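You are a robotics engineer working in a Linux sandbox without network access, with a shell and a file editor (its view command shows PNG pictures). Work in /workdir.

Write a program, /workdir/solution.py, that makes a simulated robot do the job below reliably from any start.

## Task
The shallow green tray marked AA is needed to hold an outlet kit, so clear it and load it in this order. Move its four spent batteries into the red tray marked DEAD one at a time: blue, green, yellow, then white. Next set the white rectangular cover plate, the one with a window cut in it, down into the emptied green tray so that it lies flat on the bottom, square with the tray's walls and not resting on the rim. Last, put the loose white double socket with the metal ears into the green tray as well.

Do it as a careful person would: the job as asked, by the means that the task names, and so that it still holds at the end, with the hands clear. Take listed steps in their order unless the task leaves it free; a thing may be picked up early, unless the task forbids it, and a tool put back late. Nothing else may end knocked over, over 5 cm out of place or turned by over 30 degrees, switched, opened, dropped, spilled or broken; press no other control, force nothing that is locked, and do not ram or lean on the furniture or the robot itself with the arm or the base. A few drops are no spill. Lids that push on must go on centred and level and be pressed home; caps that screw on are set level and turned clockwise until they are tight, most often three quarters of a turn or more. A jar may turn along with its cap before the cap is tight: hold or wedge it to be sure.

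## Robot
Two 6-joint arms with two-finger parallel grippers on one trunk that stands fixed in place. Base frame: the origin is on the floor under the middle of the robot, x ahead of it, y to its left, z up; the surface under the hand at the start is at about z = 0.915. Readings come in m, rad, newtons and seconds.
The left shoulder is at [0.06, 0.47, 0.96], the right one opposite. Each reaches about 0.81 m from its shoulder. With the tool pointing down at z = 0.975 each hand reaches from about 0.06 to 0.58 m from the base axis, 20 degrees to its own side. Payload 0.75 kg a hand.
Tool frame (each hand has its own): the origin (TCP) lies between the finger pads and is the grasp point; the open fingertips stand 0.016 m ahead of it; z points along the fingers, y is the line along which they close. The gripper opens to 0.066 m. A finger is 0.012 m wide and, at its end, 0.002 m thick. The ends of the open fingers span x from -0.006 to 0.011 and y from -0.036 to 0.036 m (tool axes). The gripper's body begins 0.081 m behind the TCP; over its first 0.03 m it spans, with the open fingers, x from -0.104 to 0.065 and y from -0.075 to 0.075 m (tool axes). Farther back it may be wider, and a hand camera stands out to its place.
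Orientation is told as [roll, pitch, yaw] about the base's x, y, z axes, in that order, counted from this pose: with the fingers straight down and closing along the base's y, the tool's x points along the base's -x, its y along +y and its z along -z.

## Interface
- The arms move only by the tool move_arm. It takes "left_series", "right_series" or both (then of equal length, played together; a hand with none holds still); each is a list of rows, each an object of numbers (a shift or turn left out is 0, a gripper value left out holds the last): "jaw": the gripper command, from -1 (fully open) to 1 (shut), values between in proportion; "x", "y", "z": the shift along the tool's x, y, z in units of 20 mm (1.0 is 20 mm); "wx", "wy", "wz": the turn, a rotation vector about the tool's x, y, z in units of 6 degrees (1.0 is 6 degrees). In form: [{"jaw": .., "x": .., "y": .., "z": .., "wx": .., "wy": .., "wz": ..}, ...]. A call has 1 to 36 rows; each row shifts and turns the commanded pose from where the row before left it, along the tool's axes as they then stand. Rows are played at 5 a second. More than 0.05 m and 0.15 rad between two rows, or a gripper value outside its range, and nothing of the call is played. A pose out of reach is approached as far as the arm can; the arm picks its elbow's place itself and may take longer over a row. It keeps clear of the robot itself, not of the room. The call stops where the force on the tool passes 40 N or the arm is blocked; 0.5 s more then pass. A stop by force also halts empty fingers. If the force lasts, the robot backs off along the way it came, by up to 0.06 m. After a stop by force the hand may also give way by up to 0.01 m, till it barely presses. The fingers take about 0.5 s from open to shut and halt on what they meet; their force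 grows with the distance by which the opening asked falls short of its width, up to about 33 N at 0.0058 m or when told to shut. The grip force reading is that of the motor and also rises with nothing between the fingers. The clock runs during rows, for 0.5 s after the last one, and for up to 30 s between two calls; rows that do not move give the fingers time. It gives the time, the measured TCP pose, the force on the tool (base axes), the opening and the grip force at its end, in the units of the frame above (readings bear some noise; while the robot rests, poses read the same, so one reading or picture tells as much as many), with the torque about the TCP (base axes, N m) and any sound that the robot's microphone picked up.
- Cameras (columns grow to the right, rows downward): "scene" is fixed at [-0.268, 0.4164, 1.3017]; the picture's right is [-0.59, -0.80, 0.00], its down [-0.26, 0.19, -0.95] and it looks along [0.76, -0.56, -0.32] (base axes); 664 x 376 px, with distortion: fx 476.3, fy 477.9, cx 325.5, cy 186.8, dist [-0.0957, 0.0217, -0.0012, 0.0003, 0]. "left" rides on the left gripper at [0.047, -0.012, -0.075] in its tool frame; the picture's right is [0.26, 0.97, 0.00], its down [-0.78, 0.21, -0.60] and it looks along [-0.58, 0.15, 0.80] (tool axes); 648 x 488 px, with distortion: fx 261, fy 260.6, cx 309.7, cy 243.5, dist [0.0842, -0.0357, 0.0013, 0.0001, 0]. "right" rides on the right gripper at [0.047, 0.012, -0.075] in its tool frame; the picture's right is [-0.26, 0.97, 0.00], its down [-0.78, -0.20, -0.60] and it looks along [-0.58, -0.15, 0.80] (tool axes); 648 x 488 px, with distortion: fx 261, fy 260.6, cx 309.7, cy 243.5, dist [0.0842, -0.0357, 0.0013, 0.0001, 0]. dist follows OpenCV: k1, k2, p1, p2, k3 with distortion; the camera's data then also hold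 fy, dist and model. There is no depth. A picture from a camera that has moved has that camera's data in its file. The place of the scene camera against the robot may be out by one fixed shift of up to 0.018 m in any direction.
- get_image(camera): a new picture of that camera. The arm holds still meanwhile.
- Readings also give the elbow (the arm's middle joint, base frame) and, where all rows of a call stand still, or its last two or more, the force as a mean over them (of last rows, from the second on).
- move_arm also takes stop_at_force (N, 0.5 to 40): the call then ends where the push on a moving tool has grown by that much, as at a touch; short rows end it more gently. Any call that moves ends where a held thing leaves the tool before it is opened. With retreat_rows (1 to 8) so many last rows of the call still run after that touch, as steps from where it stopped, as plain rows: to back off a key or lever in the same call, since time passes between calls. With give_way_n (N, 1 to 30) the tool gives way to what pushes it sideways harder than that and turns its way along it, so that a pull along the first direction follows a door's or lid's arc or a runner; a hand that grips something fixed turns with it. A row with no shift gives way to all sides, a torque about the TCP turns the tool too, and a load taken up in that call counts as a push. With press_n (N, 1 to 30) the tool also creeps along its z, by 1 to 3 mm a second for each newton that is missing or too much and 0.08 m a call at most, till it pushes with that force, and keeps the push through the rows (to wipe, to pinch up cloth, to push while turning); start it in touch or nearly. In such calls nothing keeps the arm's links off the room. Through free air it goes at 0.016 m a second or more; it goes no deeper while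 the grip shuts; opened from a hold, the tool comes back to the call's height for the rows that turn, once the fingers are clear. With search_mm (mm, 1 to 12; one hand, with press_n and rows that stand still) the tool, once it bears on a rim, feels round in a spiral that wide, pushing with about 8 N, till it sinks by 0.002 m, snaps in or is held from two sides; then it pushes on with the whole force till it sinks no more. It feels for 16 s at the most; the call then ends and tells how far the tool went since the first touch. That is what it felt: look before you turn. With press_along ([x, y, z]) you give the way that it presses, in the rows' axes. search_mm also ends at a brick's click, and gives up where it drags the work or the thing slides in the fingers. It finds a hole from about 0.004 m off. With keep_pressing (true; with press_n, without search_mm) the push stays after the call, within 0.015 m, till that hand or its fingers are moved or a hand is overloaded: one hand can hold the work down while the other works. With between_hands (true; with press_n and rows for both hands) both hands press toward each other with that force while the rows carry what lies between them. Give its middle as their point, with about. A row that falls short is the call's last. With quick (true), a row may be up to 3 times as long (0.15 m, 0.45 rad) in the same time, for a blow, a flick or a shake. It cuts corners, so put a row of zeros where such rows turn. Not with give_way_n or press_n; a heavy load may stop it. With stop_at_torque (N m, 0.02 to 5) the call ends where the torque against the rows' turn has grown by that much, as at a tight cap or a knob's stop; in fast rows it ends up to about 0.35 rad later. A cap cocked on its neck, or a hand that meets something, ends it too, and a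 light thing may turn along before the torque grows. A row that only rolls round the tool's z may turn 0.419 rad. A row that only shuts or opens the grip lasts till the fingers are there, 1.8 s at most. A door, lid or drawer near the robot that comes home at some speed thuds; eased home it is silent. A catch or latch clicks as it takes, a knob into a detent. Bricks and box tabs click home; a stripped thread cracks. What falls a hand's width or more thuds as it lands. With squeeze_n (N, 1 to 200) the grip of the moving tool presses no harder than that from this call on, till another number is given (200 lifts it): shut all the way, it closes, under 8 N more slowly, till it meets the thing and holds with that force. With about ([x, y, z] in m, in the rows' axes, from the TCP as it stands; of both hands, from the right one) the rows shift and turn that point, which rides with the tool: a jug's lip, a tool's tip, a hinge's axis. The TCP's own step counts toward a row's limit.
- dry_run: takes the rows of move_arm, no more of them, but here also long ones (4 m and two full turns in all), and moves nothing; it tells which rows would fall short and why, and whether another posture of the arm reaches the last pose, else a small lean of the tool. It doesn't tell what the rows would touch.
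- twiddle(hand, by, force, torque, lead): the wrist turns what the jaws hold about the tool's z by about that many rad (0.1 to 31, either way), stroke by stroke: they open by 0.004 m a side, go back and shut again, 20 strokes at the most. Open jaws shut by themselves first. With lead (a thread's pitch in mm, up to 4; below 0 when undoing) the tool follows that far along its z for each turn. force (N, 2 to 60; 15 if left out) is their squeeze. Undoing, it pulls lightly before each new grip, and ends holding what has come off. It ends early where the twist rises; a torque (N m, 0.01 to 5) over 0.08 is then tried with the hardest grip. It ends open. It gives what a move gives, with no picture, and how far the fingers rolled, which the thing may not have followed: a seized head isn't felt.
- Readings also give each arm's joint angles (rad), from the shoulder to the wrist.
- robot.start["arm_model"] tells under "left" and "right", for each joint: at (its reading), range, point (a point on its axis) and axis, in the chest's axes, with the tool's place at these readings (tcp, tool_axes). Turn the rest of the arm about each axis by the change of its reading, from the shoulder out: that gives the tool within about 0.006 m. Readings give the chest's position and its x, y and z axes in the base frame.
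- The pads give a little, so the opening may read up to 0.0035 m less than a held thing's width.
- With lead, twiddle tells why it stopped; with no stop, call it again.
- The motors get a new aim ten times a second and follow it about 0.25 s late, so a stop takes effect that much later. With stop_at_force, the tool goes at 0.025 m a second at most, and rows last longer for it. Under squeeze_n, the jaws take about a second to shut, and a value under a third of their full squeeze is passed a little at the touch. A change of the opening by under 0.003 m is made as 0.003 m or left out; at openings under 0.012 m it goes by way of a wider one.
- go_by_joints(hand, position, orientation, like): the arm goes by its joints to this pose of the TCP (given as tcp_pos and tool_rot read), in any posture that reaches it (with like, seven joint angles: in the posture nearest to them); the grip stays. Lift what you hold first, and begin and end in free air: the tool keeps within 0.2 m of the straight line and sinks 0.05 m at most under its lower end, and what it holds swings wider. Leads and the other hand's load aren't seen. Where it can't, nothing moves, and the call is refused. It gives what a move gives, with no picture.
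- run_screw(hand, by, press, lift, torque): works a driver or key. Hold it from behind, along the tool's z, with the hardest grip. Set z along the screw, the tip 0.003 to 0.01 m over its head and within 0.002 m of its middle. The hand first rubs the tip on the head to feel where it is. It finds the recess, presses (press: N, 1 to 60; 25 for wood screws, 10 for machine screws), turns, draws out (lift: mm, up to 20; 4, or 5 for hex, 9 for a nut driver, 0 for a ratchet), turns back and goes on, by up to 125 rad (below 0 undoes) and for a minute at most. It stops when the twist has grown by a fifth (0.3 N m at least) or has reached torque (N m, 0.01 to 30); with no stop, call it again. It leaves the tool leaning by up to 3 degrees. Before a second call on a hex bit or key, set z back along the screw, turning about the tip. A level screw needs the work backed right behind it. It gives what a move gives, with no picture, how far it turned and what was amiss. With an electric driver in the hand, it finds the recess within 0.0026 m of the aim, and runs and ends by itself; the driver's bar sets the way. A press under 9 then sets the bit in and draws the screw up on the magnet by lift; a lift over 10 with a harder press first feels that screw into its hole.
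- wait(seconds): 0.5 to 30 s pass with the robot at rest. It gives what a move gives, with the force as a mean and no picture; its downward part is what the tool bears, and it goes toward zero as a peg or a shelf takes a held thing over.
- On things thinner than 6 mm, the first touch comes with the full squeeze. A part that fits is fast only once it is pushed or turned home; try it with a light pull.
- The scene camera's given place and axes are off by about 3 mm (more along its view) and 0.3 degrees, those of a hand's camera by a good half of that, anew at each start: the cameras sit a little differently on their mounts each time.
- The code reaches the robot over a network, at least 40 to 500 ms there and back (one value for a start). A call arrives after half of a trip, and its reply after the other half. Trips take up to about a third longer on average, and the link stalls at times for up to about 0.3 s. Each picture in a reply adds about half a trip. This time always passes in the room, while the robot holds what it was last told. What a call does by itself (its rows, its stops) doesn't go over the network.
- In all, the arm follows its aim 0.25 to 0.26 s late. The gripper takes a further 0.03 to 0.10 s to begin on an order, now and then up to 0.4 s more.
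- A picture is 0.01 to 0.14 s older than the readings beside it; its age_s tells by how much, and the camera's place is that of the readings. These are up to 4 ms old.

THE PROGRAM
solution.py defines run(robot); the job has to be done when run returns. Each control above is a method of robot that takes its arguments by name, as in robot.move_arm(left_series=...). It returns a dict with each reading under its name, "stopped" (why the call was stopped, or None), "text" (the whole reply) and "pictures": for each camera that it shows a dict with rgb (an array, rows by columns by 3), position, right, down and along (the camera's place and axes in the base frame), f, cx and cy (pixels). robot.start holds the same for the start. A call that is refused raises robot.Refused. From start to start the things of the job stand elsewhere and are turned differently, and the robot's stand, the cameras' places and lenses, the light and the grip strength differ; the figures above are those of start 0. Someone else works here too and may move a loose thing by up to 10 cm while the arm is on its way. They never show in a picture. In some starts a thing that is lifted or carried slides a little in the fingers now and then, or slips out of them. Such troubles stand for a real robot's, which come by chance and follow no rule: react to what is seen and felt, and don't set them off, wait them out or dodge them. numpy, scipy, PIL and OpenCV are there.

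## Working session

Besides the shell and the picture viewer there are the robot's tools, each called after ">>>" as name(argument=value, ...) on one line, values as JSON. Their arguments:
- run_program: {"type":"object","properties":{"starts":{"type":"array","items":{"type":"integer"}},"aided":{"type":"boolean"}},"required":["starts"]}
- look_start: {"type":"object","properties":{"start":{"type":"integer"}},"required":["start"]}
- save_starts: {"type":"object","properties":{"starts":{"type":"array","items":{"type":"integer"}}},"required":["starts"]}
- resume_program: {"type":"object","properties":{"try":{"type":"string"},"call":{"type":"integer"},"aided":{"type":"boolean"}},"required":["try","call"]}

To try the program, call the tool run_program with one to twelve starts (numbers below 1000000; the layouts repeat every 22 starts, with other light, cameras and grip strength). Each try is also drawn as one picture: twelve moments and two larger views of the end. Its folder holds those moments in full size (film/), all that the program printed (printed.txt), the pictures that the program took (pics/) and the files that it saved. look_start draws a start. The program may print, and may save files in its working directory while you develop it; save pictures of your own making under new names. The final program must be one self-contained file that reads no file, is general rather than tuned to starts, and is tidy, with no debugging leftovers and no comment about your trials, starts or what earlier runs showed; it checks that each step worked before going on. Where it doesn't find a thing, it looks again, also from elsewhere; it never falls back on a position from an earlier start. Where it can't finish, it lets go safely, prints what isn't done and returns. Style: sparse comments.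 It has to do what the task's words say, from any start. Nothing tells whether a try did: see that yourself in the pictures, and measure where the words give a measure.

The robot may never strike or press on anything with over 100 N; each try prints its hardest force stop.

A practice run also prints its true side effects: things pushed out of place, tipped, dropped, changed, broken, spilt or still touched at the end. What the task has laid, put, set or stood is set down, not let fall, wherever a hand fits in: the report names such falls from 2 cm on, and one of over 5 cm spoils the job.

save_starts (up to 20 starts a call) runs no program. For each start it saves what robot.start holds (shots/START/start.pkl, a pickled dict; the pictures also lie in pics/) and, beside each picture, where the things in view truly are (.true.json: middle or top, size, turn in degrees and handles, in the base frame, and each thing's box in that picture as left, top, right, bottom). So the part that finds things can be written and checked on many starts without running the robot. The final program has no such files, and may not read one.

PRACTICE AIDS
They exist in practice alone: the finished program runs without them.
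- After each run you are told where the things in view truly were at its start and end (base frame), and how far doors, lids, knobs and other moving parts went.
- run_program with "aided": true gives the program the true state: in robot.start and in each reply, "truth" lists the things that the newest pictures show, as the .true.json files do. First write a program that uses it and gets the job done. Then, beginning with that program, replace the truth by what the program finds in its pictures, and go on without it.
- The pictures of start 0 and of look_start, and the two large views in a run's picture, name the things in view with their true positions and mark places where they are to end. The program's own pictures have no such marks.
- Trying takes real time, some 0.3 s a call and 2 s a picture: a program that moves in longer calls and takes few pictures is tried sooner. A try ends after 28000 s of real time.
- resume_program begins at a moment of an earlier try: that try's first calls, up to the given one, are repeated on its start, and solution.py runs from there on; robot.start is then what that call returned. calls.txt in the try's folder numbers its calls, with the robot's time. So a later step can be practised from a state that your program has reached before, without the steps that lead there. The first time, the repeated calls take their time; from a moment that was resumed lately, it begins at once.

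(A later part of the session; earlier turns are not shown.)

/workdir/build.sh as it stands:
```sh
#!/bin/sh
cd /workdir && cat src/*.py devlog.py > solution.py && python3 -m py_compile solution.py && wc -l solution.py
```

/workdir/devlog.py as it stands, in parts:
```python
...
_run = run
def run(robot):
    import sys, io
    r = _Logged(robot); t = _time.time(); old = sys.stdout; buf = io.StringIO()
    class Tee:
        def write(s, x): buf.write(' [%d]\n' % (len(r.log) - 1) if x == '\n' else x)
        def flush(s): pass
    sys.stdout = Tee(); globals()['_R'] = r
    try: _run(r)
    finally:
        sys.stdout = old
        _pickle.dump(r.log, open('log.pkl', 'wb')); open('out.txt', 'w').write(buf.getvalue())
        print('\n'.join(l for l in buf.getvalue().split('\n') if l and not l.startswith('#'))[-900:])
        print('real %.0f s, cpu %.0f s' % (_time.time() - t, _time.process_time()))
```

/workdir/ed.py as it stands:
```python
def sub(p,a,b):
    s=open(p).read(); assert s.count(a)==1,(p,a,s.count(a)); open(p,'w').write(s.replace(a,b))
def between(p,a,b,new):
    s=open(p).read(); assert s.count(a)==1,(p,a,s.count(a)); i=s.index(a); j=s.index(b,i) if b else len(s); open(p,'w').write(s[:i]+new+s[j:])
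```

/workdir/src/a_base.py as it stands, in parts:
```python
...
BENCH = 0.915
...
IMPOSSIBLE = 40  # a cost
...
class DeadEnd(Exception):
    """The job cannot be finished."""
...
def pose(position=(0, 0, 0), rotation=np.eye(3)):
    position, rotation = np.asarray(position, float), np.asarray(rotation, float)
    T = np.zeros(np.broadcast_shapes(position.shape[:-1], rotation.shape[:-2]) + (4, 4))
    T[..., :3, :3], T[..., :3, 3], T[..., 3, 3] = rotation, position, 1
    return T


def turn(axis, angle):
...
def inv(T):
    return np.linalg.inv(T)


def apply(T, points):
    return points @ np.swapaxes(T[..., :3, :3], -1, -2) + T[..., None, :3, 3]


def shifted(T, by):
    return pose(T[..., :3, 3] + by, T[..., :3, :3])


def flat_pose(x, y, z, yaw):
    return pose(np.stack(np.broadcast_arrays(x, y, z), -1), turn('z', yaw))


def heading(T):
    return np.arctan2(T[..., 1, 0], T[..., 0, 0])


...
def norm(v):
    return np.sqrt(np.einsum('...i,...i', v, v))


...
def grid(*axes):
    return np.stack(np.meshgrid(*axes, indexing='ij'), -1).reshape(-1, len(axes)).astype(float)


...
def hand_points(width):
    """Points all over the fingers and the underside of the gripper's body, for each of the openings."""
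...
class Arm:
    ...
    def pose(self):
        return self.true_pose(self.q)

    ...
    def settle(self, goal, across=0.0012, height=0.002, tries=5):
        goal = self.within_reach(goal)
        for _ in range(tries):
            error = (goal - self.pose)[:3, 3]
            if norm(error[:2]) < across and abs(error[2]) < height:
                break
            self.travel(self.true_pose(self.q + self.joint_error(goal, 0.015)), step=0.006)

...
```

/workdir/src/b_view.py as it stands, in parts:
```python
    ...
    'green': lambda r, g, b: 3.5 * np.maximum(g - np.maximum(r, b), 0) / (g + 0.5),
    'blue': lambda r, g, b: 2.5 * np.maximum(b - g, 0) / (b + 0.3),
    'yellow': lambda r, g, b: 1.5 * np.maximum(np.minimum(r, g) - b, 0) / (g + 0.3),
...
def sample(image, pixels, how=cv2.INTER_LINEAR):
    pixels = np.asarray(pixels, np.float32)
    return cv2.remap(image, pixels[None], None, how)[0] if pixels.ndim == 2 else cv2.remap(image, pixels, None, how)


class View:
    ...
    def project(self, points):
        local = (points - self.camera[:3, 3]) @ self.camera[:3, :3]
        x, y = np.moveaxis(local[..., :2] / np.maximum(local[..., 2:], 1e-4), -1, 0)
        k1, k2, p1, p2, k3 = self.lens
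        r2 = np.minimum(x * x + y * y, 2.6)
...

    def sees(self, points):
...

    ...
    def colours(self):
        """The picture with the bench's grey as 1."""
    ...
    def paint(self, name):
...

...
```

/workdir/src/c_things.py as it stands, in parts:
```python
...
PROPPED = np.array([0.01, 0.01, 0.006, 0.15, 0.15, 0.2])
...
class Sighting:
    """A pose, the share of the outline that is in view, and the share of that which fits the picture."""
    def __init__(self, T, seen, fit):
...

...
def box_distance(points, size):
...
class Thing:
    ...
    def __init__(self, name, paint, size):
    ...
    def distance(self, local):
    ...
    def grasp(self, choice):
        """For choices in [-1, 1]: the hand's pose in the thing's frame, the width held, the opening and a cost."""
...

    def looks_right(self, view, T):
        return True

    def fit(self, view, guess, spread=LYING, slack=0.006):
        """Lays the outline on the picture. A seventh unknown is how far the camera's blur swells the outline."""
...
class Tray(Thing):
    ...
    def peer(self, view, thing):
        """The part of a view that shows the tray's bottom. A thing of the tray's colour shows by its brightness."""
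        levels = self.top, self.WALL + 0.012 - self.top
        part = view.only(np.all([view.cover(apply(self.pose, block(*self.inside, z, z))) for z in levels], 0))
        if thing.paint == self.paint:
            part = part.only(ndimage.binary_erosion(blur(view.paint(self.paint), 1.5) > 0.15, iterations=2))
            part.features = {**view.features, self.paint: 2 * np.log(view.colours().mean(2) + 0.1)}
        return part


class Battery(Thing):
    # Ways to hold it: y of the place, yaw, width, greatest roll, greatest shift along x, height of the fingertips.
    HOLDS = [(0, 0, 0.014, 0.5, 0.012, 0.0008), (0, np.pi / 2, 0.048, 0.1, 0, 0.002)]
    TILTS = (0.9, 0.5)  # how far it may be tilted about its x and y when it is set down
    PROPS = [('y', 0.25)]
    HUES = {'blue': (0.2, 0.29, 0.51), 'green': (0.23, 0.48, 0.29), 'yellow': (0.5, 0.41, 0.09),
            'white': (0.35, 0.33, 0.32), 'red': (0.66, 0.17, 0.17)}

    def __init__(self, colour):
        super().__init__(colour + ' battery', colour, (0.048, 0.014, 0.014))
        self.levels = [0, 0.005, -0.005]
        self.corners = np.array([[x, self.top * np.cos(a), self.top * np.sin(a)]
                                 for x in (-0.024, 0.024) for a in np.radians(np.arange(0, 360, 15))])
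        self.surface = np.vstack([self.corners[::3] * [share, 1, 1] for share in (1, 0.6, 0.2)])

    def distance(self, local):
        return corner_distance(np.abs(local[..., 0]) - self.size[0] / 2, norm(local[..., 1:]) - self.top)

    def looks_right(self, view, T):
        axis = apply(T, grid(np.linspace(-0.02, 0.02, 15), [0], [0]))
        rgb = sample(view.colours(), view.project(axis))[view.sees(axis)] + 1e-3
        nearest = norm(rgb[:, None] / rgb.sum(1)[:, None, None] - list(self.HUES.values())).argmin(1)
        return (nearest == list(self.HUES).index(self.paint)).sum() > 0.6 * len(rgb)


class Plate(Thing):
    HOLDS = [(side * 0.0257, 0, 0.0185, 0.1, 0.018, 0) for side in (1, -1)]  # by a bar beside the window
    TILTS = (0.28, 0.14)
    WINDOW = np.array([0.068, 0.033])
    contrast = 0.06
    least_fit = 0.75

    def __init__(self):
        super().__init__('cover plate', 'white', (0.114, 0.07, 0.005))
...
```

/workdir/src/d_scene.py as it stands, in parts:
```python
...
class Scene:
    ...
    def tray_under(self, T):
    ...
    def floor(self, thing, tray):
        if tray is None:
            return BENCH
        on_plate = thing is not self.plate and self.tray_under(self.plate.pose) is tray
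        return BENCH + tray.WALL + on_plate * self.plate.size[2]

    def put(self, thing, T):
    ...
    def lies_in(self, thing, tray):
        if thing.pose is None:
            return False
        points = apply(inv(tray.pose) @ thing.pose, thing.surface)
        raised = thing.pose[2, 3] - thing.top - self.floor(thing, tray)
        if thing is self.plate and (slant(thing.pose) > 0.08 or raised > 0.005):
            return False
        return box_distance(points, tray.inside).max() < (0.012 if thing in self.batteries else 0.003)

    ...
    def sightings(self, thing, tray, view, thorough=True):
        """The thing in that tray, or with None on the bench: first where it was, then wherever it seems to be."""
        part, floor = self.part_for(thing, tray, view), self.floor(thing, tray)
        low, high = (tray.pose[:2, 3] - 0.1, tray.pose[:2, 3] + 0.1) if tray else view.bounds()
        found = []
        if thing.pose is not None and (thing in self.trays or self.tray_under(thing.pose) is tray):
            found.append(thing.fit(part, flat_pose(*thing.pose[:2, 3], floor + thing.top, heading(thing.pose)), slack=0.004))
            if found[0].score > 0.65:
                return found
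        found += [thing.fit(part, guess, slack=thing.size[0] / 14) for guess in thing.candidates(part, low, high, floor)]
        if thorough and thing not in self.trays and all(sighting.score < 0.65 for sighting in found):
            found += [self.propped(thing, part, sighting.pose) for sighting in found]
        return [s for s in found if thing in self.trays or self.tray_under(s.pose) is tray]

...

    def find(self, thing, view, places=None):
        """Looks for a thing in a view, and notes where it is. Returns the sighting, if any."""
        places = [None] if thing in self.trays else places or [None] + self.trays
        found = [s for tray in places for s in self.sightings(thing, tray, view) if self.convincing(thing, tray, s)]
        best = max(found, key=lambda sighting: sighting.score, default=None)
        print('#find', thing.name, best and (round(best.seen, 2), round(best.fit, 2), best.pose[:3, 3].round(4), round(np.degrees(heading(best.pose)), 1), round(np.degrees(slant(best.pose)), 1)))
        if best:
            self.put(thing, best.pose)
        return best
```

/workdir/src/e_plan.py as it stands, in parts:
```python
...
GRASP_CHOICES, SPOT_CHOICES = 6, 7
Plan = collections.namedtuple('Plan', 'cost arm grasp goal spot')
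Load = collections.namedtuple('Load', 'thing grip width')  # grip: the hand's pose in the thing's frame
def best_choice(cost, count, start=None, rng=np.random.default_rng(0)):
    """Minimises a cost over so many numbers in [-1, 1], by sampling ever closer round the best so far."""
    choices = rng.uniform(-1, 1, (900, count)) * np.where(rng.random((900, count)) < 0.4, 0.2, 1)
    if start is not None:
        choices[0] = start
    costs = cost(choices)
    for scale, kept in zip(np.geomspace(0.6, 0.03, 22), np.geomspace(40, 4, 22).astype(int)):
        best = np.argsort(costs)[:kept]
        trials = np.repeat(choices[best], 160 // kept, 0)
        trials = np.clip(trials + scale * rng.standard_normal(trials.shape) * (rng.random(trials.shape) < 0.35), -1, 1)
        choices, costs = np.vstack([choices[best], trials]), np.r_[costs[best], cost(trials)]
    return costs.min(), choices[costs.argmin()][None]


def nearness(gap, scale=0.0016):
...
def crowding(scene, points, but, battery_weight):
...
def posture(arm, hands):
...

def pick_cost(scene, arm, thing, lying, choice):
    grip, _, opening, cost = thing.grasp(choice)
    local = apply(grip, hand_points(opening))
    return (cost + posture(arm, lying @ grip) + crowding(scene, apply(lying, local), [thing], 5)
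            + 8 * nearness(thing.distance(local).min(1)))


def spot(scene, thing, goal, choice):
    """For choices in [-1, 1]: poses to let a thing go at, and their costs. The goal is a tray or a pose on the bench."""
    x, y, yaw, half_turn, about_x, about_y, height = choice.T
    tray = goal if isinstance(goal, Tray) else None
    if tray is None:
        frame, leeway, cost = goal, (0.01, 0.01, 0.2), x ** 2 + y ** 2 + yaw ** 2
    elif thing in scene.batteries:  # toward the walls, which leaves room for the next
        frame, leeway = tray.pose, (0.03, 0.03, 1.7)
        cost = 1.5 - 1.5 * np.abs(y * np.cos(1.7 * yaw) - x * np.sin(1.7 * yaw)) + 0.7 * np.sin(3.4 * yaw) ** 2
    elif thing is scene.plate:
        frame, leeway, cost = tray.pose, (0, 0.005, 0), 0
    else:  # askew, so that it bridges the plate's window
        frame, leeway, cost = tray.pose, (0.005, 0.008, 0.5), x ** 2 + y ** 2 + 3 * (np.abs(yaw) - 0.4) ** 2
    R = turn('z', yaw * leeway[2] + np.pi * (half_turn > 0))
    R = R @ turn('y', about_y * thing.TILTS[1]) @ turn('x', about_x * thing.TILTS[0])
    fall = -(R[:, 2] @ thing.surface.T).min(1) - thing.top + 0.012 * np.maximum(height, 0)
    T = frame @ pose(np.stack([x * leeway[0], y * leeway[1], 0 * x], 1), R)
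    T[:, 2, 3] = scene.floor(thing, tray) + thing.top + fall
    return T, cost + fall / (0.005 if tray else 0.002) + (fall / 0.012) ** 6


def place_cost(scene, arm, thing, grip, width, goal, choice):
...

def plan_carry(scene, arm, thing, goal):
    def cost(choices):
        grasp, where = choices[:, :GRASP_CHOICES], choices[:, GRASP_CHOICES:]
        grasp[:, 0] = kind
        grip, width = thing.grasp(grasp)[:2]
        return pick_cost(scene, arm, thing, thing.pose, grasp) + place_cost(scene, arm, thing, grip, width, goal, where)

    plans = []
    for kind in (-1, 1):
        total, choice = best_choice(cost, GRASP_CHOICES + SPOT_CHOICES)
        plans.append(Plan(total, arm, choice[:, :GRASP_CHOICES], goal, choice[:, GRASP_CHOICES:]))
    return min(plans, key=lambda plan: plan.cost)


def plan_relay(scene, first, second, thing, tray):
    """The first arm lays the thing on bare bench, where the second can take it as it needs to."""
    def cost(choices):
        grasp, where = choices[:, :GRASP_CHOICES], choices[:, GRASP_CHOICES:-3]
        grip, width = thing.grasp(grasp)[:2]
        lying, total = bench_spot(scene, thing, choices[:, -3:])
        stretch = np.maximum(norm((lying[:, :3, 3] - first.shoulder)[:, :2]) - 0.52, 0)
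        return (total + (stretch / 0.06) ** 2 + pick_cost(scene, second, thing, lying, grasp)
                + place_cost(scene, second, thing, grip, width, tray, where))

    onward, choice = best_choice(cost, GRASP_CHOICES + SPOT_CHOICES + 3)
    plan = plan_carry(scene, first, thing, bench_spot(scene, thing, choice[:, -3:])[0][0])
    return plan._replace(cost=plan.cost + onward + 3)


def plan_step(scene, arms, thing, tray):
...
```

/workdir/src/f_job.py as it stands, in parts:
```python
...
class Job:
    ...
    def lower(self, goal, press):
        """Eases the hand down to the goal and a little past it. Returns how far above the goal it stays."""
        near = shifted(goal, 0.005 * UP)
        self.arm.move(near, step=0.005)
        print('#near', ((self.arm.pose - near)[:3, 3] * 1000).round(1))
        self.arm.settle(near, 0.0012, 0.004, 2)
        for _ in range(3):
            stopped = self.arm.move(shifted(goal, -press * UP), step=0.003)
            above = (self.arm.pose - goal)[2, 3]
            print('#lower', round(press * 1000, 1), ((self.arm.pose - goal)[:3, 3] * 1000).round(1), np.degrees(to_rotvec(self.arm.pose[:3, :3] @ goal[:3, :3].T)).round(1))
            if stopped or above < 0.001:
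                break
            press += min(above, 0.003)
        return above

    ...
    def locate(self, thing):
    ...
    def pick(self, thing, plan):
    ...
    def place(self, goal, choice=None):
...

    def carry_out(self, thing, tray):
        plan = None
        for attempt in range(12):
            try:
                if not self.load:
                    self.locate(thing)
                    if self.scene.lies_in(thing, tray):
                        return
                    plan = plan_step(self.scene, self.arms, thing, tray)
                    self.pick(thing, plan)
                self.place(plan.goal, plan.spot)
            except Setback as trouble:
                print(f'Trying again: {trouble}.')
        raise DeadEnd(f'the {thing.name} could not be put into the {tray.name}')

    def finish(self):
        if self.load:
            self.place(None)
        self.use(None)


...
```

```bash
cd /workdir && export OMP_NUM_THREADS=1 && python3 - <<'E'
from ed import *
p='src/c_things.py'
sub(p,'''A thing of the tray's colour shows by its brightness."""''','''A green thing on green shows by its stronger colour."""''')
sub(p,"            part.features = {**view.features, self.paint: 2 * np.log(view.colours().mean(2) + 0.1)}","            part.features = {**view.features, self.paint: view.paint('vivid green')}")
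sub('src/b_view.py',"    'blue': lambda","    'vivid green': lambda r, g, b: 2 * np.log(np.maximum(g - r, 0) + 0.05),\n    'blue': lambda")
between(p,"    HUES = {","    def __init__(self, colour)","    HUES = {'blue': 223, 'green': 130, 'yellow': 48}\n\n")
between(p,"""    def looks_right(self, view, T):
        axis =""","class Plate",'''    def has_its_colour(self, view, points):
        rgb = sample(view.colours(), view.project(points))
        hue, saturation, value = cv2.cvtColor(rgb[None], cv2.COLOR_RGB2HSV)[0].T
        if self.paint == 'white':
            return view.sees(points) & (saturation < 0.28) & (value > 0.6)
        return view.sees(points) & (saturation > 0.18) & (np.abs(hue - self.HUES[self.paint]) < 25)

    def looks_right(self, view, T):
        axis = apply(T, grid(np.linspace(-0.02, 0.02, 15), [0], [0]))
        return self.has_its_colour(view, axis).sum() > 0.6 * view.sees(axis).sum()

    def glimpses(self, view, tray):
        """One that stands or leans in a tray is known only as a patch of its colour there."""
        inside = grid(*[np.arange(-side / 2, side / 2, 0.002) for side in tray.inside], [tray.top - 0.01])
        points = apply(tray.pose, inside)
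        patch = points[self.has_its_colour(view, points)]
        if len(patch) < 25:
            return []
        return [Sighting(flat_pose(*patch.mean(0)[:2], BENCH + tray.WALL + self.top, heading(self.pose)), 1, 0.26)]


''')
p='src/d_scene.py'
sub(p,'''        points = apply(inv(tray.pose) @ thing.pose, thing.surface)
''','''        if thing in self.batteries:
            return self.tray_under(thing.pose) is tray
        points = apply(inv(tray.pose) @ thing.pose, thing.surface)
''')
sub(p,"< (0.012 if thing in self.batteries else 0.003)","< 0.003")
between(p,"        if thorough and thing not in self.trays","    def find(self",'''        if self.delivered(thing, tray) and thing in self.batteries:
            found += thing.glimpses(view, tray)
        elif thorough and thing not in self.trays and not any(s.seen > 0.5 and s.fit > thing.least_fit + 0.1 for s in found):
            found += [s for sighting in found for s in self.propped(thing, part, sighting.pose)]
        return [s for s in found if thing in self.trays or self.tray_under(s.pose) is tray]

    def propped(self, thing, view, T):
        """Fits of a thing that does not lie flat at T, but has one side up on something."""
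        sight = (view.camera - T)[:3, 3]
        for (axis, angle), way in itertools.product(thing.PROPS, (1, -1)):
            guess = shifted(T, 0.009 * sight / sight[2]) @ pose(rotation=turn(axis, way * angle))
            sighting = thing.fit(view, guess, PROPPED, 0.008)
            if apply(sighting.pose, thing.surface)[:, 2].min() > T[2, 3] - thing.top - 0.003:
                yield Sighting(sighting.pose, sighting.seen, sighting.fit - 0.1)

    def delivered(self, thing, tray):
        return tray is not None and tray is self.steps[thing] and tray is self.tray_under(thing.pose)

    def convincing(self, thing, tray, sighting):
        if thing.pose is not None and norm((sighting.pose - thing.pose)[:3, 3]) < 0.005 and sighting.fit > 0.8:
            return sighting.seen > 0.25
        if self.delivered(thing, tray) and thing is not self.plate:  # its colour or its holes are proof enough
            return sighting.seen > 0.5 and sighting.fit > 0.25
        return sighting.seen > (0.7 if thing in self.batteries else 0.5) and sighting.fit > thing.least_fit

''')
p='src/e_plan.py'
sub(p,'''        total, choice = best_choice(cost, GRASP_CHOICES + SPOT_CHOICES)
''','''        total, choice = best_choice(cost, GRASP_CHOICES + SPOT_CHOICES)
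''')
sub(p,"        choices, costs = np.vstack([choices[best], trials]), np.r_[costs[best], cost(trials)]","        costs, choices = np.r_[costs[best], cost(trials)], np.vstack([choices[best], trials])")
sub(p,'''    return T, cost + fall / (0.005 if tray else 0.002) + (fall / 0.012) ** 6
''','''    if tray is None:
        return T, cost + fall / 0.002
    outside = box_distance(apply(inv(frame) @ T, thing.surface), tray.inside).max(1) > 0
    return T, cost + fall / 0.005 + (fall / 0.012) ** 6 + IMPOSSIBLE * outside
''')
between(p,"def pick_cost","def spot",'''def pick_cost(scene, arm, thing, lying, choice):
    grip, width, opening, cost = thing.grasp(choice)
    local = apply(grip, hand_points(opening))
    closing = [apply(grip, hand_points(width + share * (opening - width))[:, :8]) for share in (0.3, 0.65)]
    return (cost + posture(arm, lying @ grip) + 8 * nearness(thing.distance(local).min(1))
            + crowding(scene, apply(lying, np.concatenate([local] + closing, 1)), [thing], 5))


''')
p='src/f_job.py'
sub(p,"""        self.arm.settle(near, 0.0012, 0.004, 2)
""","""        if (self.arm.pose - near)[2, 3] > 0.006:
            return (self.arm.pose - goal)[2, 3]
        self.arm.settle(near, 0.0012, 0.004, 2)
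""")
between(p,"    def carry_out(","    def finish",'''    def carry_out(self, thing, tray):
        plan, placings = None, 0
        for _ in range(14):
            try:
                if not self.load:
                    self.locate(thing)
                    if self.scene.lies_in(thing, tray):
                        return
                    plan, placings = plan_step(self.scene, self.arms, thing, tray), 0
                    self.pick(thing, plan)
                placings += 1
                self.place(plan.goal if placings <= 3 else None, plan.spot)
            except Setback as trouble:
                print(f'Trying again: {trouble}.')
        raise DeadEnd(f'the {thing.name} could not be put into the {tray.name}')

''')
sub('devlog.py',"    try: _run(r)\n","    try: _run(r)\n    except SystemError as e: print('ABORT', e)\n")
sub('devlog.py',"[-900:]","[-500:]")
E
./o.sh 010_start3 82 126 | cut -c1-130 | grep -v "#view\|socket\|plate\|#find" | head -40; (python3 t13.py 3 21 8 > v/a.txt & python3 t13.py 1 2 4 > v/b.txt; wait); cat v/a.txt v/b.txt
```

```text
#held 0.67 1.0 [-0.1 0.5 0.5] [ 0.1 -0.6 0.7] [84]
#place red tray [0.3773 0.1398 0.9255] 158.8 lean 37 [84]
#held 0.67 1.0 [0. 0.3 0.4] [ 0.1 -0.9 0.9] [87]
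#follow red tray 0.31 1.0 [-0.2 -0.4 0. ] [87]
#near [ 4.6 2.5 38.7] [88]
STOPPED stopped in row 10 right hand: the force on the tool passed its limit [90]
#lower 1.0 [ 4.2 3.5 44.1] [ 4.2 -2.1 -0.3] [92]
#lower 4.0 [ 4.2 3.4 43.9] [ 4.5 -1.5 -0.8] [93]
#lower 7.0 [ 4.2 3.9 44. ] [ 4.6 -2. -0.6] [94]
Trying again: the blue battery would not go down. [95]
#held 0.66 1.0 [-0.1 0.2 0.2] [ 0.1 -0.1 0.2] [98]
#place red tray [0.3761 0.1405 0.9256] 157.0 lean 37 [98]
#held 0.67 1.0 [0.1 0.1 0.2] [ 0. -0.5 0.4] [101]
#follow red tray 0.31 1.0 [ 0. -0.1 0. ] [101]
#near [ 4. 1.3 39.1] [102]
#lower 1.0 [ 4.3 3.7 44.4] [ 3.7 -2.1 -0.1] [105]
#lower 4.0 [ 4.7 4.9 43.8] [ 5.1 -1.6 -0.8] [106]
#lower 7.0 [ 4. 4.4 44.1] [ 5. -1.9 -0.7] [107]
Trying again: the blue battery would not go down. [108]
#held 0.66 1.0 [-0. 0.2 0.1] [ 0.1 -0.1 0.2] [111]
#place red tray [0.3767 0.1454 0.9257] 155.5 lean 39 [111]
#held 0.67 1.0 [ 0. -0. 0.] [ 0. -0.3 0.2] [114]
#follow red tray 0.3 1.0 [0.3 0.5 0. ] [114]
#near [ 4.2 0.3 39.1] [116]
#lower 1.0 [ 4.3 3.6 43.9] [ 3.8 -1.7 -0.4] [119]
#lower 4.0 [ 4.5 5.4 44.1] [ 4.8 -2.1 -0.6] [120]
STOPPED stopped in row 17 right hand: the force on the tool passed its limit [121]
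#lower 7.0 [ 3.8 4.8 44.4] [ 5. -1.8 -1. ] [121]
Trying again: the blue battery would not go down. [123]
#held 0.66 1.0 [-0.1 0.2 0.1] [ 0.1 -0.4 0.5] [126]
#place red tray [0.3761 0.1508 0.9257] 153.9 lean 40 [126]
3 blue b r tray  c6.2 w14+6 lean 12/33 gaps 3.1 5.1 30 at [-7. 24.] -4 fall -0 2s
3 green  r tray  c5.0 w14+8 lean 13/28 gaps 3.2 5.4 4 at [ 19. -11.] -96 fall 6 2s
3 yellow r tray  c7.4 w14+9 lean 16/29 gaps 2.8 3.6 2 at [-17.   8.] 179 fall 8 3s
3 white  r tray  c8.2 w48+8 lean 1/26 gaps 3.8 5.1 1 at [  7. -15.] -5 fall 12 3s
3 cover  r tray  c2.4 w18+18 lean 3/11 gaps 9.0 3.8 30 at [0. 2.] 180 fall 6 1s
3 socket r tray  c0.4 w34+18 lean 6/6 gaps 7.9 8.4 30 at [-0.  0.] 13 fall 0 2s
21 blue b r RELAY c5.8 w48+8 lean 0/2 gaps 3.7 30.0 30 at [-172.  -33.] -142 fall -0 4s
21 blue b l tray  c0.7 w14+15 lean 3/16 gaps 8.0 7.4 30 at [-23.   7.] 89 fall -0 2s
21 green  r RELAY c4.7 w14+10 lean 5/1 gaps 4.5 30.0 30 at [-175.  -39.] 43 fall -0 5s
21 green  l tray  c0.8 w14+18 lean 5/19 gaps 9.4 7.2 16 at [24. -7.] 90 fall -0 2s
21 yellow r RELAY c6.5 w14+10 lean 5/4 gaps 4.6 30.0 30 at [-169.  -41.] 41 fall 0 5s
21 yellow l tray  c2.4 w14+16 lean 5/4 gaps 8.5 16.8 3 at [1. 0.] 90 fall 0 2s
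21 white  r RELAY c12.1 w48+8 lean 0/3 gaps 3.8 30.0 30 at [-183.  -52.] -33 fall -0 4s
21 white  l tray  c5.9 w48+14 lean 17/0 gaps 6.9 4.1 3 at [-11.  -0.] -90 fall 11 2s
21 cover  r tray  c2.4 w18+18 lean 0/8 gaps 9.0 3.3 30 at [ 0. -3.] 0 fall 5 1s
21 socket r tray  c0.7 w34+18 lean 8/8 gaps 7.9 8.4 30 at [-0. -0.] -13 fall 0 1s
8 blue b l tray  c3.4 w48+7 lean 12/7 gaps 3.6 3.8 30 at [-1. 25.] 179 fall 1 1s
8 green  l tray  c2.4 w14+11 lean 15/16 gaps 5.1 7.5 14 at [  4. -16.] 176 fall -1 1s
8 yellow l tray  c4.9 w14+12 lean 20/2 gaps 5.1 10.6 3 at [10.  5.] 179 fall 5 1s
8 white  l tray  c7.3 w14+10 lean 26/22 gaps 4.5 5.0 3 at [-30.  -8.] 86 fall 8 1s
8 cover  r RELAY c7.4 w18+18 lean 1/1 gaps 8.9 30.0 30 at [ -87. -117.] 134 fall 0 4s
8 cover  l tray  c3.6 w18+18 lean 22/24 gaps 8.8 3.4 30 at [0. 3.] 0 fall 6 2s
8 socket l tray  c1.3 w34+18 lean 19/19 gaps 7.9 8.4 30 at [-0.  0.] 167 fall 0 2s
1 blue b l tray  c6.9 w14+5 lean 25/25 gaps 2.3 6.8 30 at [23.  5.] 99 fall 0 1s
1 green  l tray  c3.3 w14+10 lean 24/27 gaps 4.3 6.8 13 at [-25.  -1.] 82 fall -0 1s
1 yellow l tray  c4.7 w14+10 lean 24/17 gaps 4.5 8.5 4 at [-1. -8.] 97 fall 3 1s
1 white  l tray  c9.0 w14+8 lean 30/16 gaps 4.2 13.0 2 at [13. -1.] 95 fall 11 1s
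1 cover  r tray  c2.3 w18+18 lean 6/13 gaps 9.0 3.9 30 at [ 0. -2.] 0 fall 6 1s
1 socket l tray  c3.2 w34+18 lean 15/24 gaps 7.5 8.0 30 at [0. 1.] -15 fall 4 2s
2 blue b l tray  c2.8 w48+8 lean 0/5 gaps 3.7 4.6 30 at [  4. -24.] -180 fall 2 1s
2 green  l tray  c1.8 w14+10 lean 5/15 gaps 4.5 7.7 14 at [13. 17.] 179 fall -0 1s
2 yellow l tray  c3.7 w14+9 lean 5/2 gaps 4.6 6.9 3 at [-14.   0.] 0 fall -0 1s
2 white  l tray  c5.2 w48+7 lean 8/18 gaps 3.6 4.1 2 at [-0. 30.] -180 fall 8 1s
2 cover  l tray  c6.9 w18+18 lean 36/34 gaps 8.8 3.1 30 at [0. 3.] 0 fall 7 2s
2 socket l tray  c0.1 w34+18 lean 0/0 gaps 8.0 8.3 30 at [-0. -0.] 11 fall 0 2s
4 blue b l tray  c7.3 w48+5 lean 36/1 gaps 2.2 4.8 30 at [  0. -24.] -1 fall -0 2s
4 green  l tray  c4.8 w14+7 lean 21/23 gaps 2.3 7.5 12 at [-9. 19.] 9 fall -0 2s
4 yellow l tray  c5.1 w14+8 lean 18/8 gaps 3.3 8.0 3 at [13. -1.] 4 fall 4 2s
4 white  l tray  c7.6 w48+7 lean 16/5 gaps 3.3 7.1 2 at [ -0. -14.] -1 fall 11 2s
4 cover  r tray  c4.1 w18+17 lean 16/20 gaps 8.3 4.0 30 at [0. 2.] 180 fall 7 1s
4 socket r tray  c1.5 w34+18 lean 16/17 gaps 7.8 8.5 30 at [-0.  1.] -166 fall 1 2s
```

```bash
cd /workdir && export OMP_NUM_THREADS=1 && python3 - <<'E'
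from ed import *
p='src/e_plan.py'
sub(p,"        costs, choices = np.r_[costs[best], cost(trials)], np.vstack([choices[best], trials])","        choices, costs = np.vstack([choices[best], trials]), np.r_[costs[best], cost(trials)]")
between(p,"def plan_carry","def plan_relay",'''def plan_carry(scene, arm, thing, goal):
    def split(choices):
        return np.hsplit(np.insert(choices, 0, hold, 1), [GRASP_CHOICES])

    def cost(choices):
        grasp, where = split(choices)
        grip, width = thing.grasp(grasp)[:2]
        return pick_cost(scene, arm, thing, thing.pose, grasp) + place_cost(scene, arm, thing, grip, width, goal, where)

    plans = []
    for hold in (-1, 1, -1, 1):
        total, choice = best_choice(cost, GRASP_CHOICES + SPOT_CHOICES - 1)
        plans.append(Plan(total, arm, goal, *split(choice)))
    return min(plans, key=lambda plan: plan.cost)


''')
sub(p,"'cost arm grasp goal spot'","'cost arm goal grasp spot'")
E
python3 t13.py 3 | head -3; ./build.sh
```

```text
3 blue b r tray  c6.6 w14+5 lean 15/29 gaps 2.8 6.2 30 at [24. -7.] -98 fall 7 4s
3 green  r tray  c4.1 w14+8 lean 6/33 gaps 3.4 5.6 9 at [-13.  22.] -178 fall 1 5s
3 yellow r tray  c4.9 w14+10 lean 7/27 gaps 3.9 6.3 4 at [-14.  -7.] -90 fall 8 5s
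1434 solution.py
```

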